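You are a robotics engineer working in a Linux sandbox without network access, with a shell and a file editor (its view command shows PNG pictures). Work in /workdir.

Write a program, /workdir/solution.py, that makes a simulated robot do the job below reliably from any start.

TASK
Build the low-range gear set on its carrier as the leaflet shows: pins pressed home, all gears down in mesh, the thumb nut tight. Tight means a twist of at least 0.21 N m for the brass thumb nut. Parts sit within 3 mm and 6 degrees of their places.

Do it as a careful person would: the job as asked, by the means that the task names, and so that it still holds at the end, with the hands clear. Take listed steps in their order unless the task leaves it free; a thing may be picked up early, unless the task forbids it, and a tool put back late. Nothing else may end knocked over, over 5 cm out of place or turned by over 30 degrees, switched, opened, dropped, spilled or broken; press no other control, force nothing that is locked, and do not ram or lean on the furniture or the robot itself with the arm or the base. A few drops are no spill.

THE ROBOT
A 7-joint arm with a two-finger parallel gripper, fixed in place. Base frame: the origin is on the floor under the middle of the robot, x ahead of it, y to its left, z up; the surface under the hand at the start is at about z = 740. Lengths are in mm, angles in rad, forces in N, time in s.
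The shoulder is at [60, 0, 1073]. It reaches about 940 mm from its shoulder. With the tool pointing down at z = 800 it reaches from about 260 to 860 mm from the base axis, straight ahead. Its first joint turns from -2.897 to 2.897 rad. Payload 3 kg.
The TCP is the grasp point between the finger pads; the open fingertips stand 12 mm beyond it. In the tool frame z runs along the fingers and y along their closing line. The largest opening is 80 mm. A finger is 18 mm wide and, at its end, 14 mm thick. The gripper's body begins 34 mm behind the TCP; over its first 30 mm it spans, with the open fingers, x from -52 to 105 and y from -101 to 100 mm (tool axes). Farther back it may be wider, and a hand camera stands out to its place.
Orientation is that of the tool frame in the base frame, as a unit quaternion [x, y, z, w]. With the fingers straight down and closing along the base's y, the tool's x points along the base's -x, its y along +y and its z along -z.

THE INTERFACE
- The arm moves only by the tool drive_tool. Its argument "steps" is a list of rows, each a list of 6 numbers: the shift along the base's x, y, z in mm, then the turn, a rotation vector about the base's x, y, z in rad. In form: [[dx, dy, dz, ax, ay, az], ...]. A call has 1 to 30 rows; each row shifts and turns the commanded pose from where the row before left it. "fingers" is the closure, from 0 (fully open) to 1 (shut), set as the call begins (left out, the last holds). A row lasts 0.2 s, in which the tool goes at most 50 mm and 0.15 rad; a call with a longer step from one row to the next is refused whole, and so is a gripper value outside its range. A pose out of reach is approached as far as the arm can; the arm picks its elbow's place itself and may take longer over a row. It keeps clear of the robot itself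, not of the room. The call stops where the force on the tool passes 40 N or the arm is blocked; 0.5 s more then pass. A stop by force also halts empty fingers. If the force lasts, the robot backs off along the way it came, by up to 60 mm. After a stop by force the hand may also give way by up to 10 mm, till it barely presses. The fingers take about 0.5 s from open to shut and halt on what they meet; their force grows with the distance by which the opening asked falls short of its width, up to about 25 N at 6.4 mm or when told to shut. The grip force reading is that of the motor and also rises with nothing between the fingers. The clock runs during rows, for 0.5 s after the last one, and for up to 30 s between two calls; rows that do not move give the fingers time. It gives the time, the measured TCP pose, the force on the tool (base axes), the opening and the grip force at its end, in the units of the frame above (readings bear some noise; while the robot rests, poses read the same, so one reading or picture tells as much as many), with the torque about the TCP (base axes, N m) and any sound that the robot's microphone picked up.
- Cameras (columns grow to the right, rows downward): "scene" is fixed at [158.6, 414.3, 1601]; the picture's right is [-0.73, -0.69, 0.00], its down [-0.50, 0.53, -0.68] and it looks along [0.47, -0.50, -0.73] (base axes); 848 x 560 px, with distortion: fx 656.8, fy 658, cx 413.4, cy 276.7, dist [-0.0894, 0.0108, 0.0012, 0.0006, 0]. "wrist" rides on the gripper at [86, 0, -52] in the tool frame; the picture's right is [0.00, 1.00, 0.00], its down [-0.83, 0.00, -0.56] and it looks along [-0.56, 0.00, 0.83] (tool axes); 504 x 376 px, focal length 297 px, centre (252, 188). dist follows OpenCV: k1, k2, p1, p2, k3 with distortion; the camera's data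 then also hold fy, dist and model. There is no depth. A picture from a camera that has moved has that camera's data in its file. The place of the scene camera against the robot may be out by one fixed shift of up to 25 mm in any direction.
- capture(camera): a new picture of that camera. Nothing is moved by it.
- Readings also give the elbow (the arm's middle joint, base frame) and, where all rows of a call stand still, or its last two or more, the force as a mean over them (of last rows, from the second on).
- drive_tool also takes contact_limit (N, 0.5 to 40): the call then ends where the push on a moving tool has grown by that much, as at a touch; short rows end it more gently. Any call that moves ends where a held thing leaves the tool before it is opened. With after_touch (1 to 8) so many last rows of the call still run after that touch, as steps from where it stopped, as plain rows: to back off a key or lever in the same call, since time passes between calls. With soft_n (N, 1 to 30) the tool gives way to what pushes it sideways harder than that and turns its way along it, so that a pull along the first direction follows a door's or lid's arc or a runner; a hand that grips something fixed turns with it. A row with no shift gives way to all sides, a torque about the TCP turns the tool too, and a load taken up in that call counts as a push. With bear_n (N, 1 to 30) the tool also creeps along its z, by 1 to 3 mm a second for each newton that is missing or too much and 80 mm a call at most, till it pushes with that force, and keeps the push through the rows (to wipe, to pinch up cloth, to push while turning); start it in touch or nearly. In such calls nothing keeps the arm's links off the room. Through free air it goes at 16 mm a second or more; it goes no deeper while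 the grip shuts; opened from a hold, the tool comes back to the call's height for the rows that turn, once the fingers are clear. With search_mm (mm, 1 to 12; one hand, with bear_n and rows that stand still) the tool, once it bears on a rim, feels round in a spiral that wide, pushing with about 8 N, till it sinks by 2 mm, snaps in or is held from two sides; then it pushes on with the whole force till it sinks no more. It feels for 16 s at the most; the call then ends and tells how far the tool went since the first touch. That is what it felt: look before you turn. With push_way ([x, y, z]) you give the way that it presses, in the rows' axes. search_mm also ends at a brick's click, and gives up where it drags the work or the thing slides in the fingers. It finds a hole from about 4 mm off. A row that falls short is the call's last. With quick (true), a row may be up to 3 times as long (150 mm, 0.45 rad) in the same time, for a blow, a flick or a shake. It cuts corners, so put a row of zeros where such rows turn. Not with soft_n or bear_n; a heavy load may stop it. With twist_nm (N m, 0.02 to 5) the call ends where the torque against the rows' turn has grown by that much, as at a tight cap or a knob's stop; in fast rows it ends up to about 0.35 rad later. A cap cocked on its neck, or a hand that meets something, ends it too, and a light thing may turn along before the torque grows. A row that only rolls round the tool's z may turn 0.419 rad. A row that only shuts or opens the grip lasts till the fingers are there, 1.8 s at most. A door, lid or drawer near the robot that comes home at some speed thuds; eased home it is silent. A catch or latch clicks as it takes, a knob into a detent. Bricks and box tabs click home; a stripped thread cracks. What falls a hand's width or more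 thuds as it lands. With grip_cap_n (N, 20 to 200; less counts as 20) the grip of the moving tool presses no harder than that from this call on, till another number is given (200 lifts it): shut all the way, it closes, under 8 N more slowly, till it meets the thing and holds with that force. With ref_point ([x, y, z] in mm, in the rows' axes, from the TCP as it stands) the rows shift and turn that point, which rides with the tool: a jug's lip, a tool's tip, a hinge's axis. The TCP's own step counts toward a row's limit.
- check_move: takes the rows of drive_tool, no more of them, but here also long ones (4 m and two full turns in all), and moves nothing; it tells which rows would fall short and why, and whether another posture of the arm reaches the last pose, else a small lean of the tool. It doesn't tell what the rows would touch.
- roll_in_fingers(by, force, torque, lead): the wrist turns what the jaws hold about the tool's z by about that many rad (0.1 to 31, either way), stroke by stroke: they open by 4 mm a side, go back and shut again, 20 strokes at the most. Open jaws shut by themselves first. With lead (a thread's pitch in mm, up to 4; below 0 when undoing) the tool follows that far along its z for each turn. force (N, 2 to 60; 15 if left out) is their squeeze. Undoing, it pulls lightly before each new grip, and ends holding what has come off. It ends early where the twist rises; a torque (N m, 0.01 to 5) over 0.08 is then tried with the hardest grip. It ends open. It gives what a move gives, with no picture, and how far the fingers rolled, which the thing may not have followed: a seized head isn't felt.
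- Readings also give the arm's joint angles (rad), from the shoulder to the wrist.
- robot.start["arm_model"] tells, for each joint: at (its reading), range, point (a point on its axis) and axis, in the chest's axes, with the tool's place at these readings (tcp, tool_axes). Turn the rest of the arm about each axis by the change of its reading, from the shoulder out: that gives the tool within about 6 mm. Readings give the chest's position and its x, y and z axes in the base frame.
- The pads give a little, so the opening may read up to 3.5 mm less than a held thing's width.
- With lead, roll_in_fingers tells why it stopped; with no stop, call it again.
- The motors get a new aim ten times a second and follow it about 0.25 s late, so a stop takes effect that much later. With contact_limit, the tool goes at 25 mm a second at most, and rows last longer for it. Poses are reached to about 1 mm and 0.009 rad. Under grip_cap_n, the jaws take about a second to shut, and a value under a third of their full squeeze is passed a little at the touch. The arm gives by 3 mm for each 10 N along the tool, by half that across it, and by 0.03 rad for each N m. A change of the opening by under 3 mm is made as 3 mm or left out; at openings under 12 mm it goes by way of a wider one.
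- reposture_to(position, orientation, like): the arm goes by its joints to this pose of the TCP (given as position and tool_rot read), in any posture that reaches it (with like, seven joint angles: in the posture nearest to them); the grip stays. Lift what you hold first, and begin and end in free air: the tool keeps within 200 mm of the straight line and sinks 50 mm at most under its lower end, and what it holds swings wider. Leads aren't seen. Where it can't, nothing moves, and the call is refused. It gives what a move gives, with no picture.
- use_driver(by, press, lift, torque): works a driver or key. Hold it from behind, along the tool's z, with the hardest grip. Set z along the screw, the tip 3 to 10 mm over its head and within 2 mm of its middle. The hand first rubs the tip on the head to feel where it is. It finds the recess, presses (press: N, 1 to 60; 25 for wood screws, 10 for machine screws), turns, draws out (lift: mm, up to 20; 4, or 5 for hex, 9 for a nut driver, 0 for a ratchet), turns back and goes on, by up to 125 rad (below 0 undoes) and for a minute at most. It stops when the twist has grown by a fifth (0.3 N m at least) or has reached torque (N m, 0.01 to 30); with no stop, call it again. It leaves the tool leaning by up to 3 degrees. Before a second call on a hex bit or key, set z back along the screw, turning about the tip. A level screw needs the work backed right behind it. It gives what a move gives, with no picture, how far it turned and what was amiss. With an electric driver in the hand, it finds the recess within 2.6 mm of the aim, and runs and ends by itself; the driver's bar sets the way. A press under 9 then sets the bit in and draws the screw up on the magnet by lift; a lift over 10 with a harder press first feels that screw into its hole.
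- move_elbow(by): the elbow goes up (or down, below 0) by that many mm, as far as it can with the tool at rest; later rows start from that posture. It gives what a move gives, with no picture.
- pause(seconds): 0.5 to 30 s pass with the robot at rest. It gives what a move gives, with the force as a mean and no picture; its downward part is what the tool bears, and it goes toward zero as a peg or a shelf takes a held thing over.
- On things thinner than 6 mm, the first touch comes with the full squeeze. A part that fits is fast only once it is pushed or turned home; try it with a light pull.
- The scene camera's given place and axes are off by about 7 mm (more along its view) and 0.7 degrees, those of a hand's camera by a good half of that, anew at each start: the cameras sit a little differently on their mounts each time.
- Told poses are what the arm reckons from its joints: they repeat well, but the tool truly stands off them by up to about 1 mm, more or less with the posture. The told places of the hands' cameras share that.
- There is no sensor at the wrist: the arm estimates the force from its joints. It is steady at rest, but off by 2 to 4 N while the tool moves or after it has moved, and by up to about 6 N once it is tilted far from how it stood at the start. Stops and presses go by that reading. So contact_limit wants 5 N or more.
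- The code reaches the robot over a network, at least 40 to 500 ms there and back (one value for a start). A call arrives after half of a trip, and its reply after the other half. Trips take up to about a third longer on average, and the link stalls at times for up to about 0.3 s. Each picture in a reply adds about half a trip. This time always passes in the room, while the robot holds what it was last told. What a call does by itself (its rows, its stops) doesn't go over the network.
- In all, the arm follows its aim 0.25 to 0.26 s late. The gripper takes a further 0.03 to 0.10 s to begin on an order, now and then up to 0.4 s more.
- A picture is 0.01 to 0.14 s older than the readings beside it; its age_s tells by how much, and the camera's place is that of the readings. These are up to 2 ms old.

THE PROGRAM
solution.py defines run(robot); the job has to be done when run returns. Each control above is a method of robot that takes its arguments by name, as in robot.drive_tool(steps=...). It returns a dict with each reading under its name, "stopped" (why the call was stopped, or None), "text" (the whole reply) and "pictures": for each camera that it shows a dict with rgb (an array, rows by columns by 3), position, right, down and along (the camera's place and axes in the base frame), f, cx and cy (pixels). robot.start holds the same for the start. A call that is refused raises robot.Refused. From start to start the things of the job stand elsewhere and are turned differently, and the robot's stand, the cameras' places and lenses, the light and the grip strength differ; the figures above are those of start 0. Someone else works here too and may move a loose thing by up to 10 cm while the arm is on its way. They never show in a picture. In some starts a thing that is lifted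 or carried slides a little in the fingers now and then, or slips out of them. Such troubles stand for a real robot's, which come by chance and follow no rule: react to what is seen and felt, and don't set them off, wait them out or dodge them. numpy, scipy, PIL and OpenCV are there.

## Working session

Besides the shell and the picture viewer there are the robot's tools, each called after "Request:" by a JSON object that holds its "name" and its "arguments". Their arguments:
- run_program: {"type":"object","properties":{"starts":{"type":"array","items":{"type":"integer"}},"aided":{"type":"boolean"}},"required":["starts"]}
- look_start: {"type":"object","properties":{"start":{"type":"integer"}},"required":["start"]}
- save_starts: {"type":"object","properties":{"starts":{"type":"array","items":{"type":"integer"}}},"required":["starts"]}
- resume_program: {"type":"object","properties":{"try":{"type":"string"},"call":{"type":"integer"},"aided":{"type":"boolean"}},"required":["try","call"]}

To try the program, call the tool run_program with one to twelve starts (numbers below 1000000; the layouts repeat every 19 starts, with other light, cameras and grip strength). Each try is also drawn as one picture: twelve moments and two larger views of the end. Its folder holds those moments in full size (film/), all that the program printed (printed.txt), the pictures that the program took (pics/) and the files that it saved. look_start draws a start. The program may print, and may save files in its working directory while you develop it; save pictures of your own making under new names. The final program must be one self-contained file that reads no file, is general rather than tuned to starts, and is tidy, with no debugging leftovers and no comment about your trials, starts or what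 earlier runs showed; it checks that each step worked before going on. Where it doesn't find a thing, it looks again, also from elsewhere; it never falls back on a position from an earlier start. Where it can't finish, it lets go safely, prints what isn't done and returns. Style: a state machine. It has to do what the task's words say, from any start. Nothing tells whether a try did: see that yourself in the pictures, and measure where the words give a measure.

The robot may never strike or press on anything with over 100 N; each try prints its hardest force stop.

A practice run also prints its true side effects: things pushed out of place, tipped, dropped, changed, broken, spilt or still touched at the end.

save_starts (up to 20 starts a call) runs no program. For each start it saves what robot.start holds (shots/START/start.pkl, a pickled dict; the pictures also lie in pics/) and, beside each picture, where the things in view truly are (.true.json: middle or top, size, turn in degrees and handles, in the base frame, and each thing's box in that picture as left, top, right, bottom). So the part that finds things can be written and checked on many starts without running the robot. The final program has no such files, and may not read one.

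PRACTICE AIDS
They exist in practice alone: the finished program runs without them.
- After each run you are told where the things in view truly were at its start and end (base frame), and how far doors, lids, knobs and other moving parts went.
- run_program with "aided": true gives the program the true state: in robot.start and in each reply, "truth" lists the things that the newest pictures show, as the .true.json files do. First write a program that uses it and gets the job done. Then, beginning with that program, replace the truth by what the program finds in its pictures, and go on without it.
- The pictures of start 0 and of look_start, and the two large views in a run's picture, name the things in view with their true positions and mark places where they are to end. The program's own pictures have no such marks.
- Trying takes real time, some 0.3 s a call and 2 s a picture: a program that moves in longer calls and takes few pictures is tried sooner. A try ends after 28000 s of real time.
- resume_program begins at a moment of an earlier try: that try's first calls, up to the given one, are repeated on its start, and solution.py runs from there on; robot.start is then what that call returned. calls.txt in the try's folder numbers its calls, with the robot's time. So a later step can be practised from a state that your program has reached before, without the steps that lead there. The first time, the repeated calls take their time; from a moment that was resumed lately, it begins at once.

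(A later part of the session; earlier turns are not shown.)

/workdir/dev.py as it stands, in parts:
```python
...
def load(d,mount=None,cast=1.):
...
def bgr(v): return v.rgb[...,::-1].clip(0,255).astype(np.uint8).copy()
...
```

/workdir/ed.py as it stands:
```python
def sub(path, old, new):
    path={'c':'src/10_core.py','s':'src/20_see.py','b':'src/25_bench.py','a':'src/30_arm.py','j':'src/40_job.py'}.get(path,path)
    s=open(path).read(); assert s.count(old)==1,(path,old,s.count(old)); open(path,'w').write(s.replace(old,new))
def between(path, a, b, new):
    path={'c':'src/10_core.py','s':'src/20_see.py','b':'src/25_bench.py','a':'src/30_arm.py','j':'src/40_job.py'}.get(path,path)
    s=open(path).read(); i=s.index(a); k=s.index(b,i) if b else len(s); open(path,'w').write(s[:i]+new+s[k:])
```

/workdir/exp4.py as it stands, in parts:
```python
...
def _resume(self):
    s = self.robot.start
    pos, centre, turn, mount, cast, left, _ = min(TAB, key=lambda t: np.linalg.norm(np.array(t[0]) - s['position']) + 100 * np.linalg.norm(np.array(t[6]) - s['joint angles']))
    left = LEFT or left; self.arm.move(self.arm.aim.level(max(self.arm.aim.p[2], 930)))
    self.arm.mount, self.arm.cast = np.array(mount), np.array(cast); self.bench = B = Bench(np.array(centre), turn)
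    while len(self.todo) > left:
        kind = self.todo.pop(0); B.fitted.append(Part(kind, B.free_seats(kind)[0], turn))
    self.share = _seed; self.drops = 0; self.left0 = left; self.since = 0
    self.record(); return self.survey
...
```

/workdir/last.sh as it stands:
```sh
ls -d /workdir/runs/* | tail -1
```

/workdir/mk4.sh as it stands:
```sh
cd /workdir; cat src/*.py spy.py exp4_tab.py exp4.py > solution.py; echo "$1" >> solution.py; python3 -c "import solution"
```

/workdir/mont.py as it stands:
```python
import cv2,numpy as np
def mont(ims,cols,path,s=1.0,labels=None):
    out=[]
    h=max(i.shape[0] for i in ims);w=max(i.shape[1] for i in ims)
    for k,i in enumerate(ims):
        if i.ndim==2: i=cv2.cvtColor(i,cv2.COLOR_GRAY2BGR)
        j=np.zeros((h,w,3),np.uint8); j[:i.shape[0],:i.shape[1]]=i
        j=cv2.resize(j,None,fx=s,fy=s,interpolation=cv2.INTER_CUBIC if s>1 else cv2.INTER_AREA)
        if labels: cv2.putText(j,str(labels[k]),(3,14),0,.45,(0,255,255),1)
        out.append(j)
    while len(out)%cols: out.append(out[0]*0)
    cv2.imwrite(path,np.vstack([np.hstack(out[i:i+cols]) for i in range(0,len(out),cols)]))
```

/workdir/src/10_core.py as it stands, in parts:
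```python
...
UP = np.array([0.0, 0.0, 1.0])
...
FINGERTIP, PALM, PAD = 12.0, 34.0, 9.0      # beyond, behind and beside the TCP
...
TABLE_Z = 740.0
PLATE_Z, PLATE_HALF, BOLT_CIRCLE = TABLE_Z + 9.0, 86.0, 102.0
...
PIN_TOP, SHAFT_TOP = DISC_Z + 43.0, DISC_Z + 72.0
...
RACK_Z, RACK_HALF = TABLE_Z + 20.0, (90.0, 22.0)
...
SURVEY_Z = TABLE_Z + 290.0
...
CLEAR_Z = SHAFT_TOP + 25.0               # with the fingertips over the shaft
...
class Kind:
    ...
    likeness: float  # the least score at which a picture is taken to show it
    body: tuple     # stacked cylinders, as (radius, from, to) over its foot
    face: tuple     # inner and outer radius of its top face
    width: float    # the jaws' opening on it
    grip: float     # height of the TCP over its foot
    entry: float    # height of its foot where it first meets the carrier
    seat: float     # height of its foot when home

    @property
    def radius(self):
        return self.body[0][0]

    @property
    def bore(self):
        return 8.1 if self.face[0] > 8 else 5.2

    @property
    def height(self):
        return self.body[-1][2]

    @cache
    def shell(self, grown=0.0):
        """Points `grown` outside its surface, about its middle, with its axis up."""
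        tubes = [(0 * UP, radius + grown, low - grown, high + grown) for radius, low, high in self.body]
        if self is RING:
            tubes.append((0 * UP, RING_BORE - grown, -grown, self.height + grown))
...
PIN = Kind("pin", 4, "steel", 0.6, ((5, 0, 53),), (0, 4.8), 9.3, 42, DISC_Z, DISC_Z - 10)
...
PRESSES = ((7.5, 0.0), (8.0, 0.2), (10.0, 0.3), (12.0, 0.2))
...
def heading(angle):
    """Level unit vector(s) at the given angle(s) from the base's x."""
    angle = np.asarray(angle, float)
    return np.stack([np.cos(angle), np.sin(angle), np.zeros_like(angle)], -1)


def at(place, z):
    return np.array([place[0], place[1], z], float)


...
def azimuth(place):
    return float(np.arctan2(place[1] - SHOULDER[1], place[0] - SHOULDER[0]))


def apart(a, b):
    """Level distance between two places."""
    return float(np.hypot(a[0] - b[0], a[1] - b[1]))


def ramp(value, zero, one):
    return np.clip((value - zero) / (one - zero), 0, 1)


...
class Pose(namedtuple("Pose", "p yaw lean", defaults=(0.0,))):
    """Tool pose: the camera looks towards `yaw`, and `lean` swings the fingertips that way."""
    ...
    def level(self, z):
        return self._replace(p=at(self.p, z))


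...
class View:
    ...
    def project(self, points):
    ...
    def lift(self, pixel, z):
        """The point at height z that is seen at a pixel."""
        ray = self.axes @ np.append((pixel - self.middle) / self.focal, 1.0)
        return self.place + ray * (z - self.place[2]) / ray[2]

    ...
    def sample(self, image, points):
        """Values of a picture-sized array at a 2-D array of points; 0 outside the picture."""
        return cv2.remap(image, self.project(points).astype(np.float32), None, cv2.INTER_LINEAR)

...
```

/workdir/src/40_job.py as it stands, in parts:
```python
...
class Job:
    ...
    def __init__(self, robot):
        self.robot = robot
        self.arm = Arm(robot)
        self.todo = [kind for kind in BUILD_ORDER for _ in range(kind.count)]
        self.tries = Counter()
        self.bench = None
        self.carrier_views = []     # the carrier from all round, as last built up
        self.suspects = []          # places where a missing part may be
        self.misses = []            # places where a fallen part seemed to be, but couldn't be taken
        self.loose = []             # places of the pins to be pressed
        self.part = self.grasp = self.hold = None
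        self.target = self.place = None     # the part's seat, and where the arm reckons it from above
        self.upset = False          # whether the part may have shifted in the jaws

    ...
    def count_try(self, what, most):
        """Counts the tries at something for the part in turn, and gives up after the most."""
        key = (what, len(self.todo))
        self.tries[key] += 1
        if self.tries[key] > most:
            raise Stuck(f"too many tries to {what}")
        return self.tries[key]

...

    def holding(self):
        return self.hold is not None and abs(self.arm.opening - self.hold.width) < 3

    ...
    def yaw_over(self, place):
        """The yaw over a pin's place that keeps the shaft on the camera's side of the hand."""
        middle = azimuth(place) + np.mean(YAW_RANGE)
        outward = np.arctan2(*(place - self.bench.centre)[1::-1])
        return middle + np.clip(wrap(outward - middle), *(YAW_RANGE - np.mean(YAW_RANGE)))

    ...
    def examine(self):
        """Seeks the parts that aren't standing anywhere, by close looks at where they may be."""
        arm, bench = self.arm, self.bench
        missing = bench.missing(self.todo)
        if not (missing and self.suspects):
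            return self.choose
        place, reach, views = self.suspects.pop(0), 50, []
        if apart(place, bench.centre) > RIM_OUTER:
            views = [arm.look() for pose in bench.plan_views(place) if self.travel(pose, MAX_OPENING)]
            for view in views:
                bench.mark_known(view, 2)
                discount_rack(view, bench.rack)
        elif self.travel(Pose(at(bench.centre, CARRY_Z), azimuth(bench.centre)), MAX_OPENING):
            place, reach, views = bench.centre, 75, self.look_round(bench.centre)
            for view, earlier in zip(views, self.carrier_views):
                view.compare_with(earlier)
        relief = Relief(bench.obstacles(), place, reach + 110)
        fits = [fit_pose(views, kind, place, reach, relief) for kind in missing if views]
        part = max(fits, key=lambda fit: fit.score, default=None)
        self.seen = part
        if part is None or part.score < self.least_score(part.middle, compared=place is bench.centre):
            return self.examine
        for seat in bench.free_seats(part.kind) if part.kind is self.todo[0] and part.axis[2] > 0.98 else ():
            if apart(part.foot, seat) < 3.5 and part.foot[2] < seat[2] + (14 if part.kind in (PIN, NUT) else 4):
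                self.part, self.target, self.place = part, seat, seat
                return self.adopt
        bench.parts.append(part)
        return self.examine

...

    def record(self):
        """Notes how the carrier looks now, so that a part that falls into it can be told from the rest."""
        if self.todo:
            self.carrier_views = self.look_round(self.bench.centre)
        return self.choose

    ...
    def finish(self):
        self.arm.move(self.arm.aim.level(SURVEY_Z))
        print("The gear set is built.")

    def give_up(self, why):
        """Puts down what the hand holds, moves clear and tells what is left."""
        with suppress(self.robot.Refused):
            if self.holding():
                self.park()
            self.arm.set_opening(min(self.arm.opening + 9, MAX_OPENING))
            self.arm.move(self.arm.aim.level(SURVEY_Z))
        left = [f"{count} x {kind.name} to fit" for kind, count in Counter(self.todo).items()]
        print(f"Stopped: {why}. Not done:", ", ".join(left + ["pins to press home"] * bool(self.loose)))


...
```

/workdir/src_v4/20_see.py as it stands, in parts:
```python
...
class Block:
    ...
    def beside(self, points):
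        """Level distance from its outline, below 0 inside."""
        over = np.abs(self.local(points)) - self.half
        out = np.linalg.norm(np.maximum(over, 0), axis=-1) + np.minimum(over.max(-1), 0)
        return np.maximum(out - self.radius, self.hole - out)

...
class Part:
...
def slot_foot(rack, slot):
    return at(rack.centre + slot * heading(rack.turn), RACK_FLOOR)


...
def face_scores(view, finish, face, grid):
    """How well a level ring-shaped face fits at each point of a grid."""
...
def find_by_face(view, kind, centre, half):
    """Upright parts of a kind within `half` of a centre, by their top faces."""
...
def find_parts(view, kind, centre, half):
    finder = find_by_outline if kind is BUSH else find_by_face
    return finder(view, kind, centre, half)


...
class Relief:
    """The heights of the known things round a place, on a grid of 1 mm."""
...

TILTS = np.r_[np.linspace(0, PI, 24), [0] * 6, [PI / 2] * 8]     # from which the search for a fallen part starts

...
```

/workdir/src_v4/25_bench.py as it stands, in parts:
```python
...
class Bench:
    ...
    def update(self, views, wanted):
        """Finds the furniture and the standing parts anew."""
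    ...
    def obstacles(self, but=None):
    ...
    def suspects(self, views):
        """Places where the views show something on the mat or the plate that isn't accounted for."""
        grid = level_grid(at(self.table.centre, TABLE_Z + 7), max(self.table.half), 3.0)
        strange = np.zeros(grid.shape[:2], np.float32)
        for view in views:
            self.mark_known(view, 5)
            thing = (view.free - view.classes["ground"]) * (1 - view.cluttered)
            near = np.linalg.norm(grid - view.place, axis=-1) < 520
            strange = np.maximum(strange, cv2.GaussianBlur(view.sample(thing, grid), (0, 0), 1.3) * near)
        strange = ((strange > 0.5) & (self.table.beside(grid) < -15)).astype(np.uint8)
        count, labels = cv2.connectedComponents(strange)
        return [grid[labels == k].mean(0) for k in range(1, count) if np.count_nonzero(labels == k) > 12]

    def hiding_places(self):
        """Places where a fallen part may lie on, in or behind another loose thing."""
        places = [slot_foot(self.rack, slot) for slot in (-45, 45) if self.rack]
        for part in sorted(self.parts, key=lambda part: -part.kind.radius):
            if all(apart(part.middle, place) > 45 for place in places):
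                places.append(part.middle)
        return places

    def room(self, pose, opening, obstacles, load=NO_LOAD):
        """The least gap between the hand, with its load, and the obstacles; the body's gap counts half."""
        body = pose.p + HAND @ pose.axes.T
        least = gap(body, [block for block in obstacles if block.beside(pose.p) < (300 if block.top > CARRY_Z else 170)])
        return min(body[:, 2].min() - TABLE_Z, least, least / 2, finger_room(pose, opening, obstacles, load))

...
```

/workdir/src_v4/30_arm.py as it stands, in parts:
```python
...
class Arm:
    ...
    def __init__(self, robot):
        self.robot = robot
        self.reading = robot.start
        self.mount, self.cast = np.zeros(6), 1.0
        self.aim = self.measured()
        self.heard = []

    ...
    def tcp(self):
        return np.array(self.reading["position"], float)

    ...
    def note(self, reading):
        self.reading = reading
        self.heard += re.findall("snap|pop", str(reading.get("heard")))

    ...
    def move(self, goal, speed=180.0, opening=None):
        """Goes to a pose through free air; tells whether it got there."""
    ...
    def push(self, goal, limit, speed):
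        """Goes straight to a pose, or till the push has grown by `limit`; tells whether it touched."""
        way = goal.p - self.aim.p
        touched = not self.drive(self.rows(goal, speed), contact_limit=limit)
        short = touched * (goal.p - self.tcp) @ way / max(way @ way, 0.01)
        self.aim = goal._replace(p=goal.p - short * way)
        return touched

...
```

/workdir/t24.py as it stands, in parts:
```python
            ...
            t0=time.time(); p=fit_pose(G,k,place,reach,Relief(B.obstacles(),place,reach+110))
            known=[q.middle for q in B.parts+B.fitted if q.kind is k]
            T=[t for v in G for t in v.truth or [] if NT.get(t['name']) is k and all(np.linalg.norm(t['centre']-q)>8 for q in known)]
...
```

Request:
{"name": "resume_program", "arguments": {"try": "041_start39", "call": 176}}

```text
start 39: the program ran to its end; ended at 342 s after 23 calls; force stops 0; side effects: gs bush is still touched; picture: runs/042_start39/film.png
truly, at the start (base frame, mm): bronze bush middle [487.0, 311.0, 756.0], turned -99.0 degrees; planet gear middle [792.0, 145.0, 750.0], turned -77.0 degrees; bronze bush middle [493.0, 655.0, 756.0], turned 23.0 degrees; planet gear middle [557.0, 410.0, 750.0], turned -131.0 degrees; bronze bush middle [820.0, 293.0, 756.0], turned 124.0 degrees; planet gear middle [465.0, 221.0, 750.0], turned 55.0 degrees; bronze bush middle [552.0, 108.0, 756.0], turned -30.0 degrees; planet gear middle [625.0, 446.0, 750.0], turned -116.0 degrees; thrust bearing middle [207.0, 709.0, 745.0], turned -101.0 degrees; sun gear middle [440.0, 706.0, 750.0], turned -133.0 degrees; ring gear middle [307.0, 629.0, 750.0], turned 132.0 degrees; carrier cross middle [159.0, 809.0, 752.0], turned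 -45.0 degrees; planet pin middle [639.0, 362.0, 770.0], turned -56.0 degrees; planet pin middle [664.0, 325.0, 770.0], turned -56.0 degrees; planet pin middle [689.0, 289.0, 770.0], turned -56.0 degrees; planet pin middle [714.0, 253.0, 770.0], turned -56.0 degrees
truly, at the end (base frame, mm): bronze bush middle [492.0, 481.0, 796.0], turned -143.0 degrees; bronze bush middle [493.0, 655.0, 756.0], turned 23.0 degrees; planet gear middle [557.0, 410.0, 750.0], turned -131.0 degrees; planet gear middle [465.0, 221.0, 750.0], turned 55.0 degrees; bronze bush middle [552.0, 108.0, 756.0], turned -30.0 degrees; thrust bearing middle [207.0, 709.0, 745.0], turned -101.0 degrees; sun gear middle [440.0, 706.0, 750.0], turned -133.0 degrees; ring gear middle [307.0, 629.0, 750.0], turned 132.0 degrees; carrier cross middle [159.0, 809.0, 752.0], turned -45.0 degrees; planet pin middle [453.0, 521.0, 796.0], turned 1.0 degrees; planet pin middle [413.0, 481.0, 796.0], turned 119.0 degrees; planet pin middle [453.0, 441.0, 796.0], turned -178.0 degrees; planet pin middle [492.0, 481.0, 796.0], turned -62.0 degrees; brass thumb nut middle [258.0, 365.0, 748.0], turned -137.0 degrees; pin holder middle [676.0, 308.0, 750.0], turned -56.0 degrees; leaflet middle [671.0, 699.0, 873.0], turned -45.0 degrees
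[489.8, 480.1, 851.3] [-1.81, 0.42, -0.51] [-0.1, -0.27, 0.01] 15.1 
[489.7, 480.2, 850.0] [-2.06, -0.1, -1.12] [-0.02, -0.31, 0.03] 15.1 
[489.6, 480.0, 848.8] [-2.03, 0.31, -1.5] [-0.05, -0.26, 0.01] 15.1 
[489.7, 480.2, 847.7] [-2.52, 0.62, -1.12] [-0.11, -0.39, 0.01] 15.1 
[489.7, 480.4, 847.0] [-1.91, -0.83, -1.25] [0.12, -0.19, -0.07] 15.1 
[490.1, 480.5, 846.5] [-0.4, -1.61, -0.15] [0.17, -0.24, -0.06] 15.1 
[489.8, 480.1, 845.0] [-0.23, -2.09, -2.07] [0.19, -0.22, -0.04] 15.1 
[489.9, 480.3, 843.9] [-1.69, -1.85, -1.7] [0.17, -0.27, -0.04] 15.1 
[490.0, 480.7, 842.7] [-1.99, -1.85, -1.02] [0.17, -0.24, 0.02] 15.1 
[490.0, 480.7, 842.8] [-2.11, -1.79, -0.77] [0.17, -0.27, 0.01] 15.1 
[489.9, 480.6, 839.8] [0.14, -1.74, 0.06] [0.14, -0.11, -0.03] 15.1 
[489.5, 480.7, 836.5] [-0.54, -2.18, -0.12] [0.23, -0.05, -0.01] 15.1 pop
[489.5, 480.7, 832.9] [-1.35, -1.54, -0.01] [0.14, -0.14, 0.0] 15.1 
[489.5, 480.9, 830.0] [-1.77, -2.14, 0.05] [0.22, -0.18, 0.05] 15.1 
[489.5, 480.8, 827.3] [-1.19, -1.89, -1.74] [0.12, -0.17, 0.02] 15.1 
[489.4, 480.9, 824.2] [-1.49, -0.82, -0.56] [0.03, -0.21, -0.03] 15.1 
[489.3, 480.8, 821.1] [-2.92, -1.91, -1.34] [0.15, -0.34, 0.0] 15.1 
[489.6, 481.1, 818.1] [-1.81, -1.91, 0.33] [0.12, -0.24, 0.01] 15.1 
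[489.6, 481.0, 815.5] [-1.03, -2.01, -0.54] [0.13, -0.17, 0.02] 15.1 
[489.4, 480.8, 811.8] [-0.92, -2.27, -0.37] [0.16, -0.18, 0.05] 15.1 
[489.7, 480.6, 809.2] [-1.19, -0.62, -0.57] [0.06, -0.17, 0.0] 15.1 
[489.7, 480.7, 805.9] [-0.77, -0.51, -0.58] [0.07, -0.11, 0.03] 15.1
```

```bash
cd /workdir && cat $(sh last.sh)/printed.txt
```

```text
[489.8, 480.1, 851.3] [-1.81, 0.42, -0.51] [-0.1, -0.27, 0.01] 15.1 
[489.7, 480.2, 850.0] [-2.06, -0.1, -1.12] [-0.02, -0.31, 0.03] 15.1 
[489.6, 480.0, 848.8] [-2.03, 0.31, -1.5] [-0.05, -0.26, 0.01] 15.1 
[489.7, 480.2, 847.7] [-2.52, 0.62, -1.12] [-0.11, -0.39, 0.01] 15.1 
[489.7, 480.4, 847.0] [-1.91, -0.83, -1.25] [0.12, -0.19, -0.07] 15.1 
[490.1, 480.5, 846.5] [-0.4, -1.61, -0.15] [0.17, -0.24, -0.06] 15.1 
[489.8, 480.1, 845.0] [-0.23, -2.09, -2.07] [0.19, -0.22, -0.04] 15.1 
[489.9, 480.3, 843.9] [-1.69, -1.85, -1.7] [0.17, -0.27, -0.04] 15.1 
[490.0, 480.7, 842.7] [-1.99, -1.85, -1.02] [0.17, -0.24, 0.02] 15.1 
[490.0, 480.7, 842.8] [-2.11, -1.79, -0.77] [0.17, -0.27, 0.01] 15.1 
[489.9, 480.6, 839.8] [0.14, -1.74, 0.06] [0.14, -0.11, -0.03] 15.1 
[489.5, 480.7, 836.5] [-0.54, -2.18, -0.12] [0.23, -0.05, -0.01] 15.1 pop
[489.5, 480.7, 832.9] [-1.35, -1.54, -0.01] [0.14, -0.14, 0.0] 15.1 
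[489.5, 480.9, 830.0] [-1.77, -2.14, 0.05] [0.22, -0.18, 0.05] 15.1 
[489.5, 480.8, 827.3] [-1.19, -1.89, -1.74] [0.12, -0.17, 0.02] 15.1 
[489.4, 480.9, 824.2] [-1.49, -0.82, -0.56] [0.03, -0.21, -0.03] 15.1 
[489.3, 480.8, 821.1] [-2.92, -1.91, -1.34] [0.15, -0.34, 0.0] 15.1 
[489.6, 481.1, 818.1] [-1.81, -1.91, 0.33] [0.12, -0.24, 0.01] 15.1 
[489.6, 481.0, 815.5] [-1.03, -2.01, -0.54] [0.13, -0.17, 0.02] 15.1 
[489.4, 480.8, 811.8] [-0.92, -2.27, -0.37] [0.16, -0.18, 0.05] 15.1 
[489.7, 480.6, 809.2] [-1.19, -0.62, -0.57] [0.06, -0.17, 0.0] 15.1 
[489.7, 480.7, 805.9] [-0.77, -0.51, -0.58] [0.07, -0.11, 0.03] 15.1 
```

```bash
cd /workdir && python3 - <<'E'
from ed import *
sub('a','self.heard = []','self.heard = Counter()')
sub('a','''self.heard += re.findall("snap|pop", str(reading.get("heard")))''','''self.heard.update(re.findall("snap|pop", str(reading.get("heard"))))''')
sub('j','''        self.loose = []             # places of the pins to be pressed
''','''        self.to_press = []          # pins that may be loose, the likeliest first
''')
between('j','''        self.hold = None
        if kind is PIN or "pop" in arm.heard''','    def record(self):','''        self.hold, self.to_press = None, []
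        return self.press_pins

    def press_pins(self):
        """Presses the pins in turn with the shut fingers, till none is loose."""
        arm = self.arm
        if not self.loose_pins:
            return self.record
        self.to_press = self.to_press or sorted(self.pins, key=lambda pin: apart(pin.foot, self.target))
        pin, pops = self.to_press[0], arm.heard["pop"]
        tries = self.count_try(f"press pin {self.pins.index(pin) + 1} home", 16)
        depth, slant = PRESSES[(tries - 1) % len(PRESSES)]
        top = Pose(at(pin.foot, PIN_TOP + FINGERTIP), self.yaw_over(pin.foot))
        over, under = (top._replace(p=top.p + by * (UP + slant * heading(azimuth(top.p)))) for by in (5, -depth))
        arm.move(over.level(CLEAR_Z), opening=0)
        arm.move(over, speed=60)
        arm.push(under, 36, 8)
        high = arm.tcp[2] - top.p[2]
        arm.move(over.level(CLEAR_Z), speed=100)
        if high < -4 and self.part.kind is PIN:
            self.bench.fitted.remove(pin)
            self.todo.insert(0, PIN)
            return self.survey
        if high < 1.5 and arm.heard["pop"] == pops:
            self.to_press.pop(0)
        return self.press_pins

''')
sub('j','''    def holding(self):''','''    @property
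    def pins(self):
        return [part for part in self.bench.fitted if part.kind is PIN] if self.bench else []

    @property
    def loose_pins(self):
        """How many of the fitted pins aren't fast: each snaps as it goes home, and pops if it comes loose."""
        return max(len(self.pins) - self.arm.heard["snap"] + self.arm.heard["pop"], 0)

    def holding(self):''')
sub('j','''        self.arm.move(self.arm.aim.level(SURVEY_Z))
        print("The gear set is built.")
''','''        self.arm.move(self.arm.aim.level(SURVEY_Z))
        if self.loose_pins:
            return self.press_pins
        print("The gear set is built.")
        return None
''')
sub('j','''["pins to press home"] * bool(self.loose)''','''[f"{self.loose_pins} x pin to press home"] * (self.loose_pins > 0)''')
E
grep -n "loose" src/*.py | wc -l; python3 - <<'E'
from ed import *
import os; os.chdir('/workdir')
sub('exp4.py','self.share = _seed;','self.arm.heard["snap"] = len(self.pins); self.share = _seed;')
E
sh mk4.sh ""
```

```text
9
```

Request:
{"name": "resume_program", "arguments": {"try": "029_start12", "call": 110, "aided": true}}

```text
start 12: the program ran to its end; ended at 666 s after 218 calls; force stops 0; side effects: none; picture: runs/043_start12/film.png
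truly, at the start (base frame, mm): bronze bush middle [651.0, -178.0, 756.0], turned 131.0 degrees; planet gear middle [778.0, -295.0, 750.0], turned -78.0 degrees; bronze bush middle [666.0, -70.0, 756.0], turned 165.0 degrees; planet gear middle [562.0, -118.0, 750.0], turned -7.0 degrees; bronze bush middle [619.0, -35.0, 756.0], turned -34.0 degrees; planet gear middle [867.0, -200.0, 750.0], turned -26.0 degrees; bronze bush middle [551.0, -15.0, 756.0], turned -5.0 degrees; planet gear middle [790.0, -198.0, 750.0], turned -50.0 degrees; thrust bearing middle [757.0, 22.0, 745.0], turned 12.0 degrees; sun gear middle [763.0, 173.0, 750.0], turned -53.0 degrees; ring gear middle [569.0, 289.0, 750.0], turned -2.0 degrees; carrier cross middle [534.0, 440.0, 752.0], turned 17.0 degrees; planet pin middle [720.0, -39.0, 770.0], turned -90.0 degrees; planet pin middle [720.0, -83.0, 770.0], turned -90.0 degrees; planet pin middle [720.0, -127.0, 770.0], turned -90.0 degrees; planet pin middle [720.0, -171.0, 770.0], turned -90.0 degrees
truly, at the end (base frame, mm): bronze bush middle [651.0, -178.0, 756.0], turned 131.0 degrees; planet gear middle [778.0, -295.0, 750.0], turned -78.0 degrees; bronze bush middle [666.0, -70.0, 756.0], turned 165.0 degrees; planet gear middle [562.0, -118.0, 750.0], turned -7.0 degrees; bronze bush middle [619.0, -35.0, 756.0], turned -34.0 degrees; planet gear middle [867.0, -200.0, 750.0], turned -26.0 degrees; bronze bush middle [551.0, -15.0, 756.0], turned -5.0 degrees; planet gear middle [790.0, -198.0, 750.0], turned -50.0 degrees; thrust bearing middle [757.0, 22.0, 745.0], turned 12.0 degrees; sun gear middle [763.0, 173.0, 750.0], turned -53.0 degrees; ring gear middle [569.0, 289.0, 750.0], turned -2.0 degrees; carrier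 cross middle [534.0, 440.0, 752.0], turned 17.0 degrees; planet pin middle [449.0, 155.0, 766.0], turned -14.0 degrees; planet pin middle [582.0, 92.0, 796.0], turned 153.0 degrees; planet pin middle [638.0, 92.0, 796.0], turned -95.0 degrees; brass thumb nut middle [777.0, 296.0, 748.0], turned 29.0 degrees
```

Request:
{"name": "resume_program", "arguments": {"try": "029_start5", "call": 229, "aided": true}}

```text
start 5: the program ran to its end; ended at 1014 s after 256 calls; force stops 0; side effects: none; picture: runs/044_start5/film.png
truly, at the start (base frame, mm): bronze bush middle [341.0, 432.0, 756.0], turned -9.0 degrees; planet gear middle [477.0, 194.0, 750.0], turned 164.0 degrees; bronze bush middle [427.0, 314.0, 756.0], turned 107.0 degrees; planet gear middle [822.0, 412.0, 750.0], turned -57.0 degrees; bronze bush middle [570.0, 352.0, 756.0], turned 12.0 degrees; planet gear middle [756.0, 511.0, 750.0], turned 7.0 degrees; bronze bush middle [565.0, 246.0, 756.0], turned 161.0 degrees; planet gear middle [840.0, 268.0, 750.0], turned -157.0 degrees; thrust bearing middle [427.0, 658.0, 745.0], turned -108.0 degrees; sun gear middle [510.0, 620.0, 750.0], turned -129.0 degrees; ring gear middle [244.0, 548.0, 750.0], turned -165.0 degrees; carrier cross middle [119.0, 791.0, 752.0], turned -102.0 degrees; planet pin middle [654.0, 422.0, 770.0], turned -42.0 degrees; planet pin middle [687.0, 393.0, 770.0], turned -42.0 degrees; planet pin middle [719.0, 363.0, 770.0], turned -42.0 degrees; planet pin middle [752.0, 334.0, 770.0], turned -42.0 degrees
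truly, at the end (base frame, mm): bronze bush middle [453.0, 521.0, 796.0], turned 37.0 degrees; planet gear middle [477.0, 194.0, 750.0], turned 164.0 degrees; bronze bush middle [413.0, 481.0, 796.0], turned -113.0 degrees; bronze bush middle [452.0, 441.0, 796.0], turned -111.0 degrees; planet gear middle [756.0, 511.0, 750.0], turned 7.0 degrees; bronze bush middle [493.0, 481.0, 796.0], turned 134.0 degrees; thrust bearing middle [453.0, 480.0, 785.0], turned -32.0 degrees; sun gear middle [453.0, 481.0, 800.0], turned -162.0 degrees; ring gear middle [244.0, 548.0, 750.0], turned -165.0 degrees; carrier cross middle [119.0, 791.0, 752.0], turned -102.0 degrees; planet pin middle [453.0, 521.0, 796.0], turned 10.0 degrees; planet pin middle [413.0, 481.0, 796.0], turned 126.0 degrees; planet pin middle [453.0, 441.0, 796.0], turned -173.0 degrees; planet pin middle [493.0, 481.0, 796.0], turned -52.0 degrees; brass thumb nut middle [269.0, 793.0, 748.0], turned -114.0 degrees; leaflet middle [615.0, 732.0, 873.0], turned -46.0 degrees
```

```bash
cd /workdir && python3 rep.py 043 044
```

```text
== 043_start12
   carry pin14 DROP [ 10.9 -26.1  -0. ] {((-17.0, 2.0, 26.0), 0)} centre [610.8 119.4 780. ]
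  #43 recover pin14
  #44 survey pin14
   examine pin14 seen pin [597.2 121.7 806.5] tilt 0 score 0.70 true ([594.0, 121.0, 806.0], 0)
  #81 park pin14
  #85 doubt pin14
   examine pin14 seen pin [450.  154.1 766.5] tilt 0 score 0.41 true ([449.0, 155.0, 766.0], 0)
  #103 survey pin14
   examine pin14 seen pin [558.2  46.2 761.2] tilt 49 score 0.01 true ([582.0, 92.0, 796.0], 0)
   examine pin14 seen pin [576.6 230.9 773.3] tilt 71 score 0.23 true ([638.0, 148.0, 796.0], 0)
   examine pin14 seen pin [588.8  30.  745.1] tilt 90 score 0.35 true ([582.0, 92.0, 796.0], 0)
   examine pin14 seen pin [678.5 -66.8 776. ] tilt 47 score 0.34 true ([638.0, 92.0, 796.0], 0)
   examine pin14 seen pin [793.3 173.3 744.9] tilt 90 score 0.19 true ([638.0, 148.0, 796.0], 0)
   examine pin14 seen pin [552.8 427.8 764.2] tilt 66 score 0.27 true ([449.0, 155.0, 766.0], 0)
   examine pin14 NOT RECOVERED
   pops: {}
== 044_start5
   carry bearing9 DROP [ 0. -0.  0.] {((-1.0, 1.0, 5.0), 0)} centre [452.6 480.1 780. ]
  #44 recover bearing9
  #45 survey bearing9
   examine bearing9 seen thrust bearing [452.8 482.3 785. ] tilt 0 score 0.26 true ([452.0, 481.0, 785.0], 0)
  #73 adopt bearing9
   carry sun8 RECOVERED [ 0.1 -0.8 -0.1] tilt 0
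   carry sun8 DROP [1.  7.3 0. ] {((0.0, 41.0, 20.0), 180)} centre [452.6 480.1 780. ]
  #109 recover sun8
  #110 survey sun8
   examine sun8 seen sun gear [453.3 520.1 799.8] tilt 0 score 0.90 true ([453.0, 521.0, 800.0], 180)
  #147 park sun8
   pick sun8 #160  [314.3 371.8 783.3] [0.4 -0.1 -1.4] 0.0 the held thing left the tool;
   pick sun8 FELL [([315.0, 372.0, 750.0], 180)] from [313.9 372.2 740. ] centre [452.6 480.1 780. ]
  #161 recover sun8
  #162 survey sun8
   carry sun8 RECOVERED [ 0.5 -0.6 -0.4] tilt 180
   carry sun8 DROP [ 10.3 -25.8   0. ] {((121.0, 34.0, -25.0), 167)} centre [452.6 480.1 780. ]
  #197 recover sun8
  #198 survey sun8
   carry sun8 RECOVERED [ 4.2 -0.4 -4.3] tilt 167
   align sun8 inhand [ 4.2 -0.4 -5.3] tilt 167
   pops: {'carry sun': '#106'}
```

```bash
cd /workdir && cat t25.py; sed -n 1,40p t23.py; cat dev.py; grep -v '^ *$' runs/043_start12/printed.txt | sed -n 14,34p | cut -c1-170
```

```text
from t24 import *
ims=[];lab=[]
for a in sys.argv[1:]:
    d,i=a.split(':'); G,B,place,reach,miss=min(cases('runs/'+d),key=lambda c:abs(c[0][0].i-int(i)))
    p=fit_pose(G,list(miss)[0],place,reach,Relief(B.obstacles(),place,reach+110)); G=(G*4)[:4]
    def cut(v,im):
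        u=v.project(p.middle); return cv2.warpAffine(im,np.array([[2,0,150-2*u[0]],[0,2,110-2*u[1]]]),(300,220))
    def m(v):
        bare=np.maximum(v.unchanged,v.bare); im=(np.dstack([bare,bare,np.maximum(bare,.5*v.cluttered)])*255).astype(np.uint8); dots(im,v,p.points); return im
    ims+=[cut(v,bgr(v)) for v in G]+[cut(v,m(v)) for v in G]; lab+=[str(v.i) for v in G]+['%.2f'%p.score]*4
mont(ims,4,'v/a.png',1,lab)
from dev import *
# carrier examinations: views, reference and change mask
def carrier_cases(d):
    V=load(d); ref=[v for v in V if v.tag=='locate_carrier' and v.cam=='wrist' and v.i>0][-4:]; out=[]
    for G in groups(V):
        c=G[0].info['centre']
        if len(G)==4 and all(apart(v.tcp,c)<3 for v in G):
            R=[v for v in V if v.tag=='record' and v.i<G[0].i][-4:] or ref
            out.append((G,[min(R,key=lambda r:np.linalg.norm(r.place-v.place)) for v in G]))
    return out
if __name__=='__main__':
    ims=[];lab=[]
    for a in sys.argv[1:]:
        d,i=a.split(':'); G,R=min(carrier_cases('runs/'+d),key=lambda c:abs(c[0][0].i-int(i)))
        for v,r in zip(G,R): v.compare_with(r)
        u=G[0].project(G[0].info['centre']).astype(int); cut=lambda im:cv2.resize(im[max(u[1]-150,0):max(u[1]-150,0)+280,u[0]-160:u[0]+160],None,fx=1.2,fy=1.2)
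        ims+=[cut(bgr(v)) for v in G]+[cut((np.dstack([np.maximum(v.unchanged,v.classes['ground'])]*3)*255).astype(np.uint8)) for v in G]; lab+=[str(v.i) for v in G]*2
    mont(ims,4,'v/a.png',1,lab)
import glob,pickle,time,sys
from mont import mont
for _f in sorted(glob.glob('/workdir/src/*.py')): exec(compile(open(_f).read(),_f,'exec'))
np.set_printoptions(precision=2,suppress=True,linewidth=170)
KN={k.name:k for k in BUILD_ORDER}
TN={'pin':'planet pin','bush':'bronze bush','thumb nut':'brass thumb nut'}
def load(d,mount=None,cast=1.):
    L=pickle.load(open(d+'/log.pkl','rb')); out=[]; st=None; auto=mount is None
    for i,(name,tag,kw,r) in enumerate(L):
        if 'position' in r: st=r
        inf=r.get('info') or {}
        if auto: mount,cast=L[-1][3]['info']['mount'],L[-1][3]['info']['cast']
        for c,p in r['pictures'].items():
            v=View({**p,'rgb':cv2.imdecode(p['rgb'],1)},mount if c=='wrist' else None,cast if c=='wrist' else 1.); v.cam=c; v.tag=tag; v.truth=r.get('truth'); v.st=st; v.i=i; v.info=inf; v.kind=KN.get(inf.get('kind'))
            v.tcp=np.array(st['position']); v.tool=Rotation.from_quat(st['tool_rot']).as_matrix()
            if c=='wrist': v.hide_fingers(v.tcp,v.tool,st['grip_width'])
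            out.append(v)
    return out
def bgr(v): return v.rgb[...,::-1].clip(0,255).astype(np.uint8).copy()
def dots(im,v,X,s=1,col=(0,255,0)):
    for u in v.project(np.reshape(X,(-1,3))): cv2.circle(im,tuple(((u+.5)*s-.5).round().astype(int).tolist()),1 if s>1 else 0,col,-1)
def drawmap(B,g=None,c=None,half=300,s=.8):
    c=B.centre if c is None else c; grid=level_grid(at(c,740),half,1/s); im=np.full(grid.shape,255,np.uint8)
    for b in B.obstacles(): im[b.beside(grid)<0]=(200,200,200) if b.wedge else (0,0,0) if b.top>2000 else (255-int(2*(b.top-740)),120,60)
    if g:
        for P,col in((HAND[HAND[:,2]>-60],(0,0,255)),(np.vstack([(FINGER+[0,g.opening/2,0])*[1,s,1] for s in(-1,1)]),(0,160,0))):
            for q in g.pinch.pose.p+P@g.pinch.pose.axes.T: cv2.circle(im,tuple(((q-grid[0,0])[1::-1]*s).astype(int).tolist()),0,col,-1)
    return im[::-1,::-1].copy()
NT={TN.get(k.name,k.name):k for k in BUILD_ORDER}
def bench_of(inf):
    B=Bench(inf['centre'],inf['turn'])
    for k in ('table','leaflet','rack'): setattr(B,k,inf.get(k) and Block(*inf[k]))
    B.parts=[Part(KN[p[0]],*p[1:]) for p in inf.get('parts',[])]; B.fitted=[Part(KN[p[0]],p[1]) for p in inf.get('fitted',[])]
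    return B
def groups(V,tag='examine'):
    G=[]
    for v in V:
        if v.tag!=tag or v.cam!='wrist': continue
        if G and v.i-G[-1][-1].i<=4 and len(v.info.get('suspects',[]))==len(G[-1][-1].info.get('suspects',[])): G[-1].append(v)
        else: G.append([v])
    return G
 128 #61 examine pin 14
      seen pin [597.2 121.7 806.5] tilt 0 score 0.70 true ([594.0, 121.0, 806.0], 0)
 150 #72 examine pin 14
 150 #72 choose pin 14
 170 #72 sight pin 14
      ok reposture [-0.1  0.   0.1] [-0.463, 0.286, 0.688, 2.145, -0.232, 0.792, -2.841] [0.176, 0.222, 0.035, 2.15, 0.014, 0.775, -3.014] 2.0
 190 #77 pick pin 14 [597.2 121.7 780. ] [-0.2  0.   2.7]
 196 #81 park pin 14 [-4.9  0.  54.5] 8.7
      #84 {'contact_limit': 6} [448.7, 158.2, 794.6] [-1.5, -0.9, 1.8] 8.7 changed by as much as was aske 
 206 #85 doubt pin 14
 206 #85 examine pin 14
      ok reposture [ 0.5 -0.2 -0.4] [0.955, -0.339, -0.627, 2.765, -0.342, 0.677, 0.257] [0.368, -0.281, 0.009, 2.775, -0.03, 0.639, 0.03] 2.0
      seen pin [450.  154.1 766.5] tilt 0 score 0.41 true ([449.0, 155.0, 766.0], 0)
 237 #103 examine pin 14
 237 #103 choose pin 14
 237 #103 survey pin 14
 277 #118 examine pin 14
      seen pin [558.2  46.2 761.2] tilt 49 score 0.01 true ([582.0, 92.0, 796.0], 0)
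 304 #129 examine pin 14
      ok reposture [-0.4  0.1 -0.2] [-0.6, 0.325, 0.833, 2.143, -0.314, 0.803, -2.787] [0.187, 0.22, 0.024, 2.155, 0.017, 0.768, -3.018] 2.3000000000000114
      seen pin [576.6 230.9 773.3] tilt 71 score 0.23 true ([638.0, 148.0, 796.0], 0)
```

```bash
cd /workdir && python3 t25.py 043_start12:88 038_start12:187 2>&1 | tail -3; ls -d runs/038*; cat > t27.py <<'E'
from dev import *
ims=[];lab=[]
for d,lo,hi,P in (('043_start12',85,118,[449,155,740]),):
    for v in load('runs/'+d):
        if v.cam=='wrist' and lo<v.i<=hi:
            P=np.array(P,float); u=v.project(P+26*UP)
            if not v.sample(v.free,(P+53*UP)[None,None])[0,0]: continue
            ps=find_parts(v,PIN,P,20)
            print(v.i,v.tag,[(p.foot[:2]-P[:2],round(float(p.score),2)) for p in ps])
            if v.tag=='survey': ims.append(cv2.warpAffine(bgr(v),np.array([[3,0,150-3*u[0]],[0,3,110-3*u[1]]]),(300,220))); lab.append(str(v.i))
mont(ims,4,'v/b.png',1,lab)
E
python3 t27.py
```

```text
runs/038_start12
89 examine [(array([-95.,  95.]), 0.47), (array([-72.5, -67.5]), 0.33), (array([0.  , 1.25]), 1.0), (array([58.75, 56.25]), 0.98), (array([ 60.  , -58.75]), 0.83), (array([67.5,  2.5]), 0.49), (array([ 72.5 , -21.25]), 0.5), (array([72.5 , 21.25]), 0.5), (array([ 85.  , -11.25]), 0.34), (array([ 95. , -52.5]), 0.7), (array([95. , 42.5]), 0.6)]
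93 examine [(array([-95., -95.]), 0.4), (array([-1.25, -1.25]), 1.0), (array([ 1.25, 87.5 ]), 0.33), (array([22.5, 95. ]), 0.34), (array([ 41.25, -95.  ]), 0.96), (array([41.25, 20.  ]), 0.95), (array([ 50., -30.]), 0.49), (array([ 52.5, -20. ]), 0.49), (array([ 61.25, -68.75]), 0.55), (array([75.,  5.]), 0.5), (array([93.75, 11.25]), 0.52)]
99 examine [(array([-95.,  15.]), 0.37), (array([-88.75,  -1.25]), 0.33), (array([ 1.25, -2.5 ]), 1.0), (array([75., 65.]), 0.33), (array([78.75,  2.5 ]), 0.95), (array([ 87.5 , -48.75]), 0.5), (array([ 95.  , -81.25]), 0.75), (array([ 95. , -27.5]), 0.74)]
103 examine [(array([-66.25,  71.25]), 0.34), (array([  1.25, -95.  ]), 0.4), (array([1.25, 0.  ]), 1.0), (array([77.5, 95. ]), 0.55), (array([ 95.  , -76.25]), 0.87), (array([95.  , 38.75]), 0.97)]
108 survey [(array([-1.25, -1.25]), 0.99), (array([50. , 77.5]), 0.34), (array([60.  , 26.25]), 0.89), (array([ 68.75, -40.  ]), 0.48), (array([ 70.  , -28.75]), 0.48), (array([ 75. , -62.5]), 0.49), (array([ 76.25, -10.  ]), 0.49), (array([ 95.  , -83.75]), 0.6), (array([95.  ,  8.75]), 0.61)]
```

View /workdir/v/a.png

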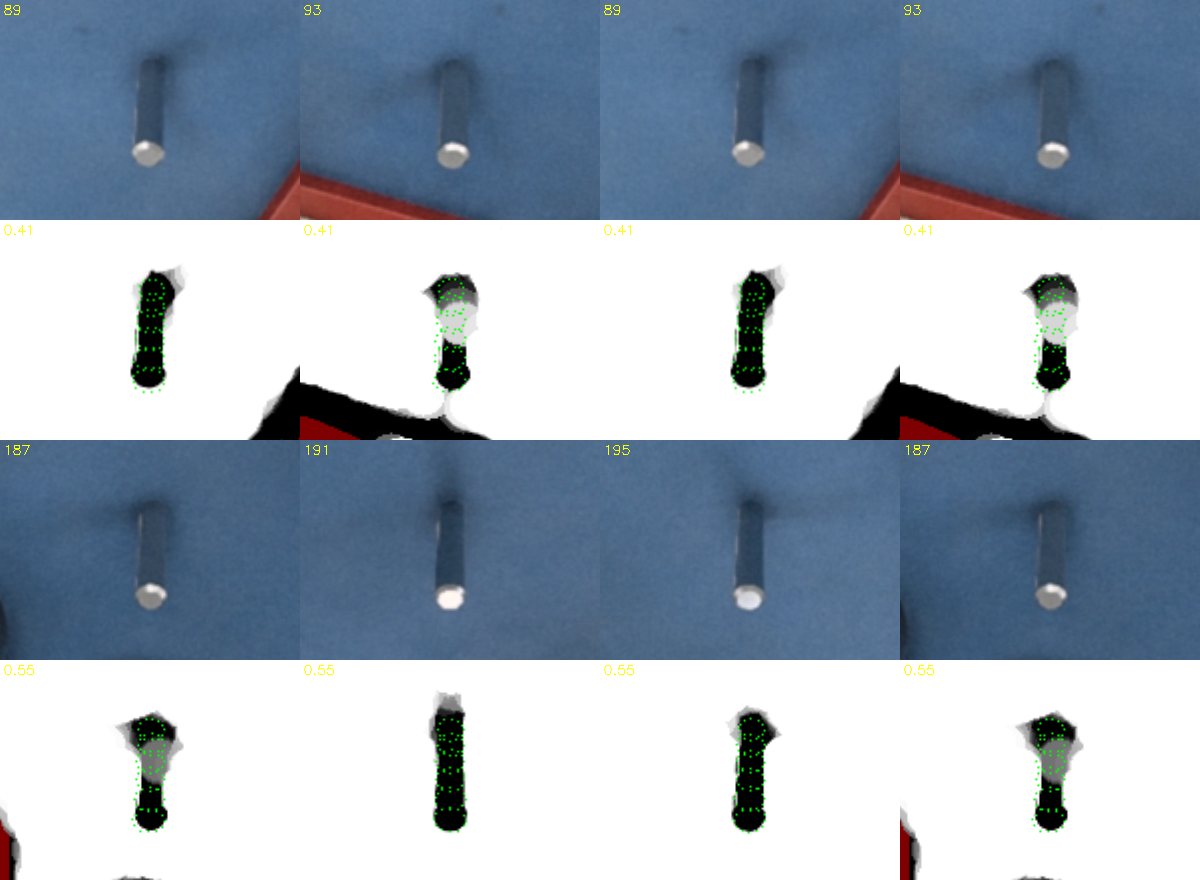

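View /workdir/v/b.png

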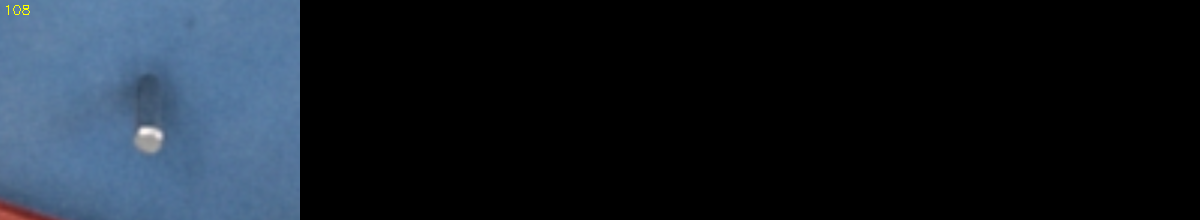

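```bash
cd /workdir && python3 - <<'E'
from ed import *
sub('s','''TILTS = np.r_''','''def fit_standing_pin(views, relief):
    """A standing pin mirrors the ground, so it is told by its top, on which the views have to agree."""
    pins = []
    for floor in (TABLE_Z, PLATE_Z, RACK_Z):
        grid = relief.grid + (floor + PIN.height) * UP
        score = np.mean([face_scores(view, PIN.finish, PIN.face, grid) for view in views], 0).clip(0) ** 2
        score = cv2.GaussianBlur(score, (0, 0), 1) * (relief.heights == floor)
        pins.append(Part(PIN, at(grid.reshape(-1, 3)[score.argmax()], floor), score=score.max(), stray=True))
    return max(pins, key=lambda pin: pin.score)


TILTS = np.r_''')
sub('c','''def ramp(value''','''def spaced(places, least):
    """The places, less those that lie near an earlier one."""
    kept = []
    for place in places:
        if all(apart(place, other) > least for other in kept):
            kept.append(place)
    return kept


def ramp(value''')
between('b','''        places = [slot_foot(self.rack, slot) for slot in (-45, 45)''','    def room(','''        places = [slot_foot(self.rack, slot) for slot in (-45, 45) if self.rack]
        return spaced(places + [part.middle for part in sorted(self.parts, key=lambda part: -part.kind.radius)], 45)

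''')
sub('b','''        strange = np.zeros(grid.shape[:2], np.float32)
''','''        strange, pins = np.zeros(grid.shape[:2], np.float32), []
''')
sub('b','''        strange = ((strange > 0.5)''','''            pins += [pin.foot for pin in find_by_face(view, PIN, view.lift(view.middle, TABLE_Z), 200)
                     if pin.score > 0.88 and self.table.beside(pin.foot) < -15
                     and not view.sample(view.cluttered, pin.foot + PIN.height * UP[None, None]).any()]
        strange = ((strange > 0.5)''')
sub('b','''        return [grid[labels == k].mean(0) for k in range(1, count) if np.count_nonzero(labels == k) > 12]
''','''        patches = [grid[labels == k].mean(0) for k in range(1, count) if np.count_nonzero(labels == k) > 12]
        return spaced(patches + pins, 20)
''')
sub('j','''        part = max(fits, key''','''        fits += [fit_standing_pin(views, relief)] if views and PIN in missing else []
        part = max(fits, key''')
sub('t24.py','''            known=[q.middle''','''            if k is PIN: q=fit_standing_pin(G,Relief(B.obstacles(),place,reach+110)); print('   standing',q.foot,'%.2f'%q.score); p=max(p,q,key=lambda p:p.score)
            known=[q.middle''')
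sub('dev.py','v.i-G[-1][-1].i<=4','v.i-G[-1][-1].i<=7')
E
cat t22.py | head -30; (python3 t24.py 043_start12 038_start12 > o1.txt &  python3 t24.py 030_start17 > o2.txt; wait); cat o1.txt o2.txt | grep '^ ' | paste - -
```

```text
from dev import *
for d in sorted(glob.glob('runs/025_*')):
    V=load(d); v=[v for v in V if v.tag=='sight'][0]; B=Bench(v.info['centre'],v.info['turn']); B0=bench_of(v.info)
    t0=time.time(); B.update([v for v in V if v.tag=='survey'][:7],[k for k in BUILD_ORDER for _ in range(k.count)]); t1=time.time()
    t=[t for u in V for t in (u.truth or []) if 'leaflet' in t['name']]
    G=[(p.kind.name,B.plan_grasp(p)) for p in B.parts]
    print(d[9:],len(B.parts),B.leaflet.centre[:2],'%.3f'%B.leaflet.turn,t and (t[0]['centre'][:2],t[0]['yaw']),'%.1f %.1f s'%(t1-t0,time.time()-t1),[(n,g and np.array([g.pinch.pose.yaw,g.pinch.pose.lean,g.room,stretch(g.pinch.pose)]).round(2).tolist()) for n,g in G if not g or g.room<5 or g.pinch.pose.lean<-.5])
   standing [716.81  49.39 740.  ] 0.15	  TRUE  043 66 4 pin C 0.70 gap 0 err 3.3 tilt 0/0
   standing [449.25 154.56 740.  ] 0.71	  TRUE  043 89 4 pin - 0.71 gap 30 err 0.7 tilt 0/0
   standing [451.81 153.39 740.  ] 0.26	  TRUE  043 123 4 pin C 0.26 gap 30 err 3.3 tilt 0/0
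   standing [451.13 156.56 740.  ] 0.24	  false 043 136 4 pin - 0.25 gap 0 [585. 233. 770.]
   standing [680.04 -43.09 740.  ] 0.11	  false 043 153 4 pin - 0.33 gap 4 [559.  30. 745.]
   standing [561.98  57.56 749.  ] 0.18	  false 043 170 4 pin - 0.33 gap -0 [678. -67. 775.]
   standing [672.7 179.7 749. ] 0.14	  false 043 189 4 pin - 0.19 gap -2 [790. 183. 745.]
   standing [693.49 434.52 740.  ] 0.06	  false 043 206 4 pin - 0.29 gap -0 [548. 456. 764.]
   standing [716.81  49.39 740.  ] 0.15	  near  038 65 4 pin C 0.56 gap 5 err 16.3 tilt 60/90
   standing [584.04 181.91 749.  ] 0.16	  TRUE  038 80 4 pin - 0.77 gap 1 err 1.3 tilt 89/90
   standing [489.46 176.44 740.  ] 0.14	  TRUE  038 108 4 pin - 0.90 gap 30 err 1.1 tilt 90/90
   standing [489.02 173.78 740.  ] 0.16	  TRUE  038 149 4 pin - 0.90 gap 30 err 1.8 tilt 90/90
   standing [435.63 343.67 740.  ] 0.67	  TRUE  038 181 4 pin - 0.67 gap 30 err 1.6 tilt 0/180
   standing [493.57  99.81 740.  ] 0.15	  TRUE  030 64 4 pin - 0.88 gap 24 err 1.3 tilt 90/90
   standing [534.47 137.45 740.  ] 0.12	  TRUE  030 94 4 pin - 0.90 gap 30 err 0.4 tilt 89/90
   standing [611.33  92.99 749.  ] 0.12	  TRUE  030 162 4 pin - 0.76 gap 1 err 1.2 tilt 69/112
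   standing [498.55  66.21 740.  ] 0.10	  TRUE  030 186 4 pin C 0.72 gap 2 err 0.9 tilt 69/112
   standing [648.93 296.7  740.  ] 0.09	  TRUE  030 214 4 pin - 0.84 gap 20 err 1.2 tilt 90/90
   standing [497.55  67.21 740.  ] 0.08	  TRUE  030 283 4 pin C 0.82 gap 0 err 1.6 tilt 0/0
   standing [557.98 -32.72 749.  ] 0.17	  near  030 294 4 pin - 0.32 gap 0 err 42.9 tilt 0/0
   standing [675.55 198.21 740.  ] 0.08	  TRUE  030 316 4 pin C 0.83 gap 0 err 1.6 tilt 0/0
   standing [659.18 -67.26 740.  ] 0.14	  false 030 351 4 pin - 0.50 gap 3 [ 737. -179.  745.]
   standing [627.42 -60.9  749.  ] 0.17	  false 030 368 4 pin - 0.32 gap 10 [634. -70. 745.]
   standing [498.55  66.21 740.  ] 0.09	  TRUE  030 392 4 pin C 0.81 gap 0 err 1.5 tilt 0/0
   standing [498.55  66.21 740.  ] 0.08	  TRUE  030 441 4 pin C 0.74 gap 0 err 3.0 tilt 0/0
   standing [556.67 -32.8  749.  ] 0.17	  near  030 452 4 pin - 0.32 gap 0 err 43.2 tilt 0/0
   standing [675.55 198.21 740.  ] 0.08	  TRUE  030 476 4 pin C 0.78 gap 0 err 2.3 tilt 0/0
   standing [498.55  66.21 740.  ] 0.08	  TRUE  030 492 4 pin C 0.73 gap 0 err 3.0 tilt 0/0
   standing [497.55  67.21 740.  ] 0.08	  TRUE  030 508 4 pin C 0.83 gap 0 err 2.2 tilt 0/0
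   standing [497.55  67.21 740.  ] 0.09	  TRUE  030 524 4 pin C 0.84 gap 0 err 2.1 tilt 0/0
   standing [497.55  67.21 740.  ] 0.09	  TRUE  030 540 4 pin C 0.74 gap 0 err 2.4 tilt 0/0
   standing [497.55  67.21 740.  ] 0.09	  TRUE  030 556 4 pin C 0.82 gap 0 err 1.8 tilt 0/0
   standing [498.55  66.21 740.  ] 0.08	  TRUE  030 574 4 pin C 0.85 gap 0 err 1.1 tilt 0/0
```

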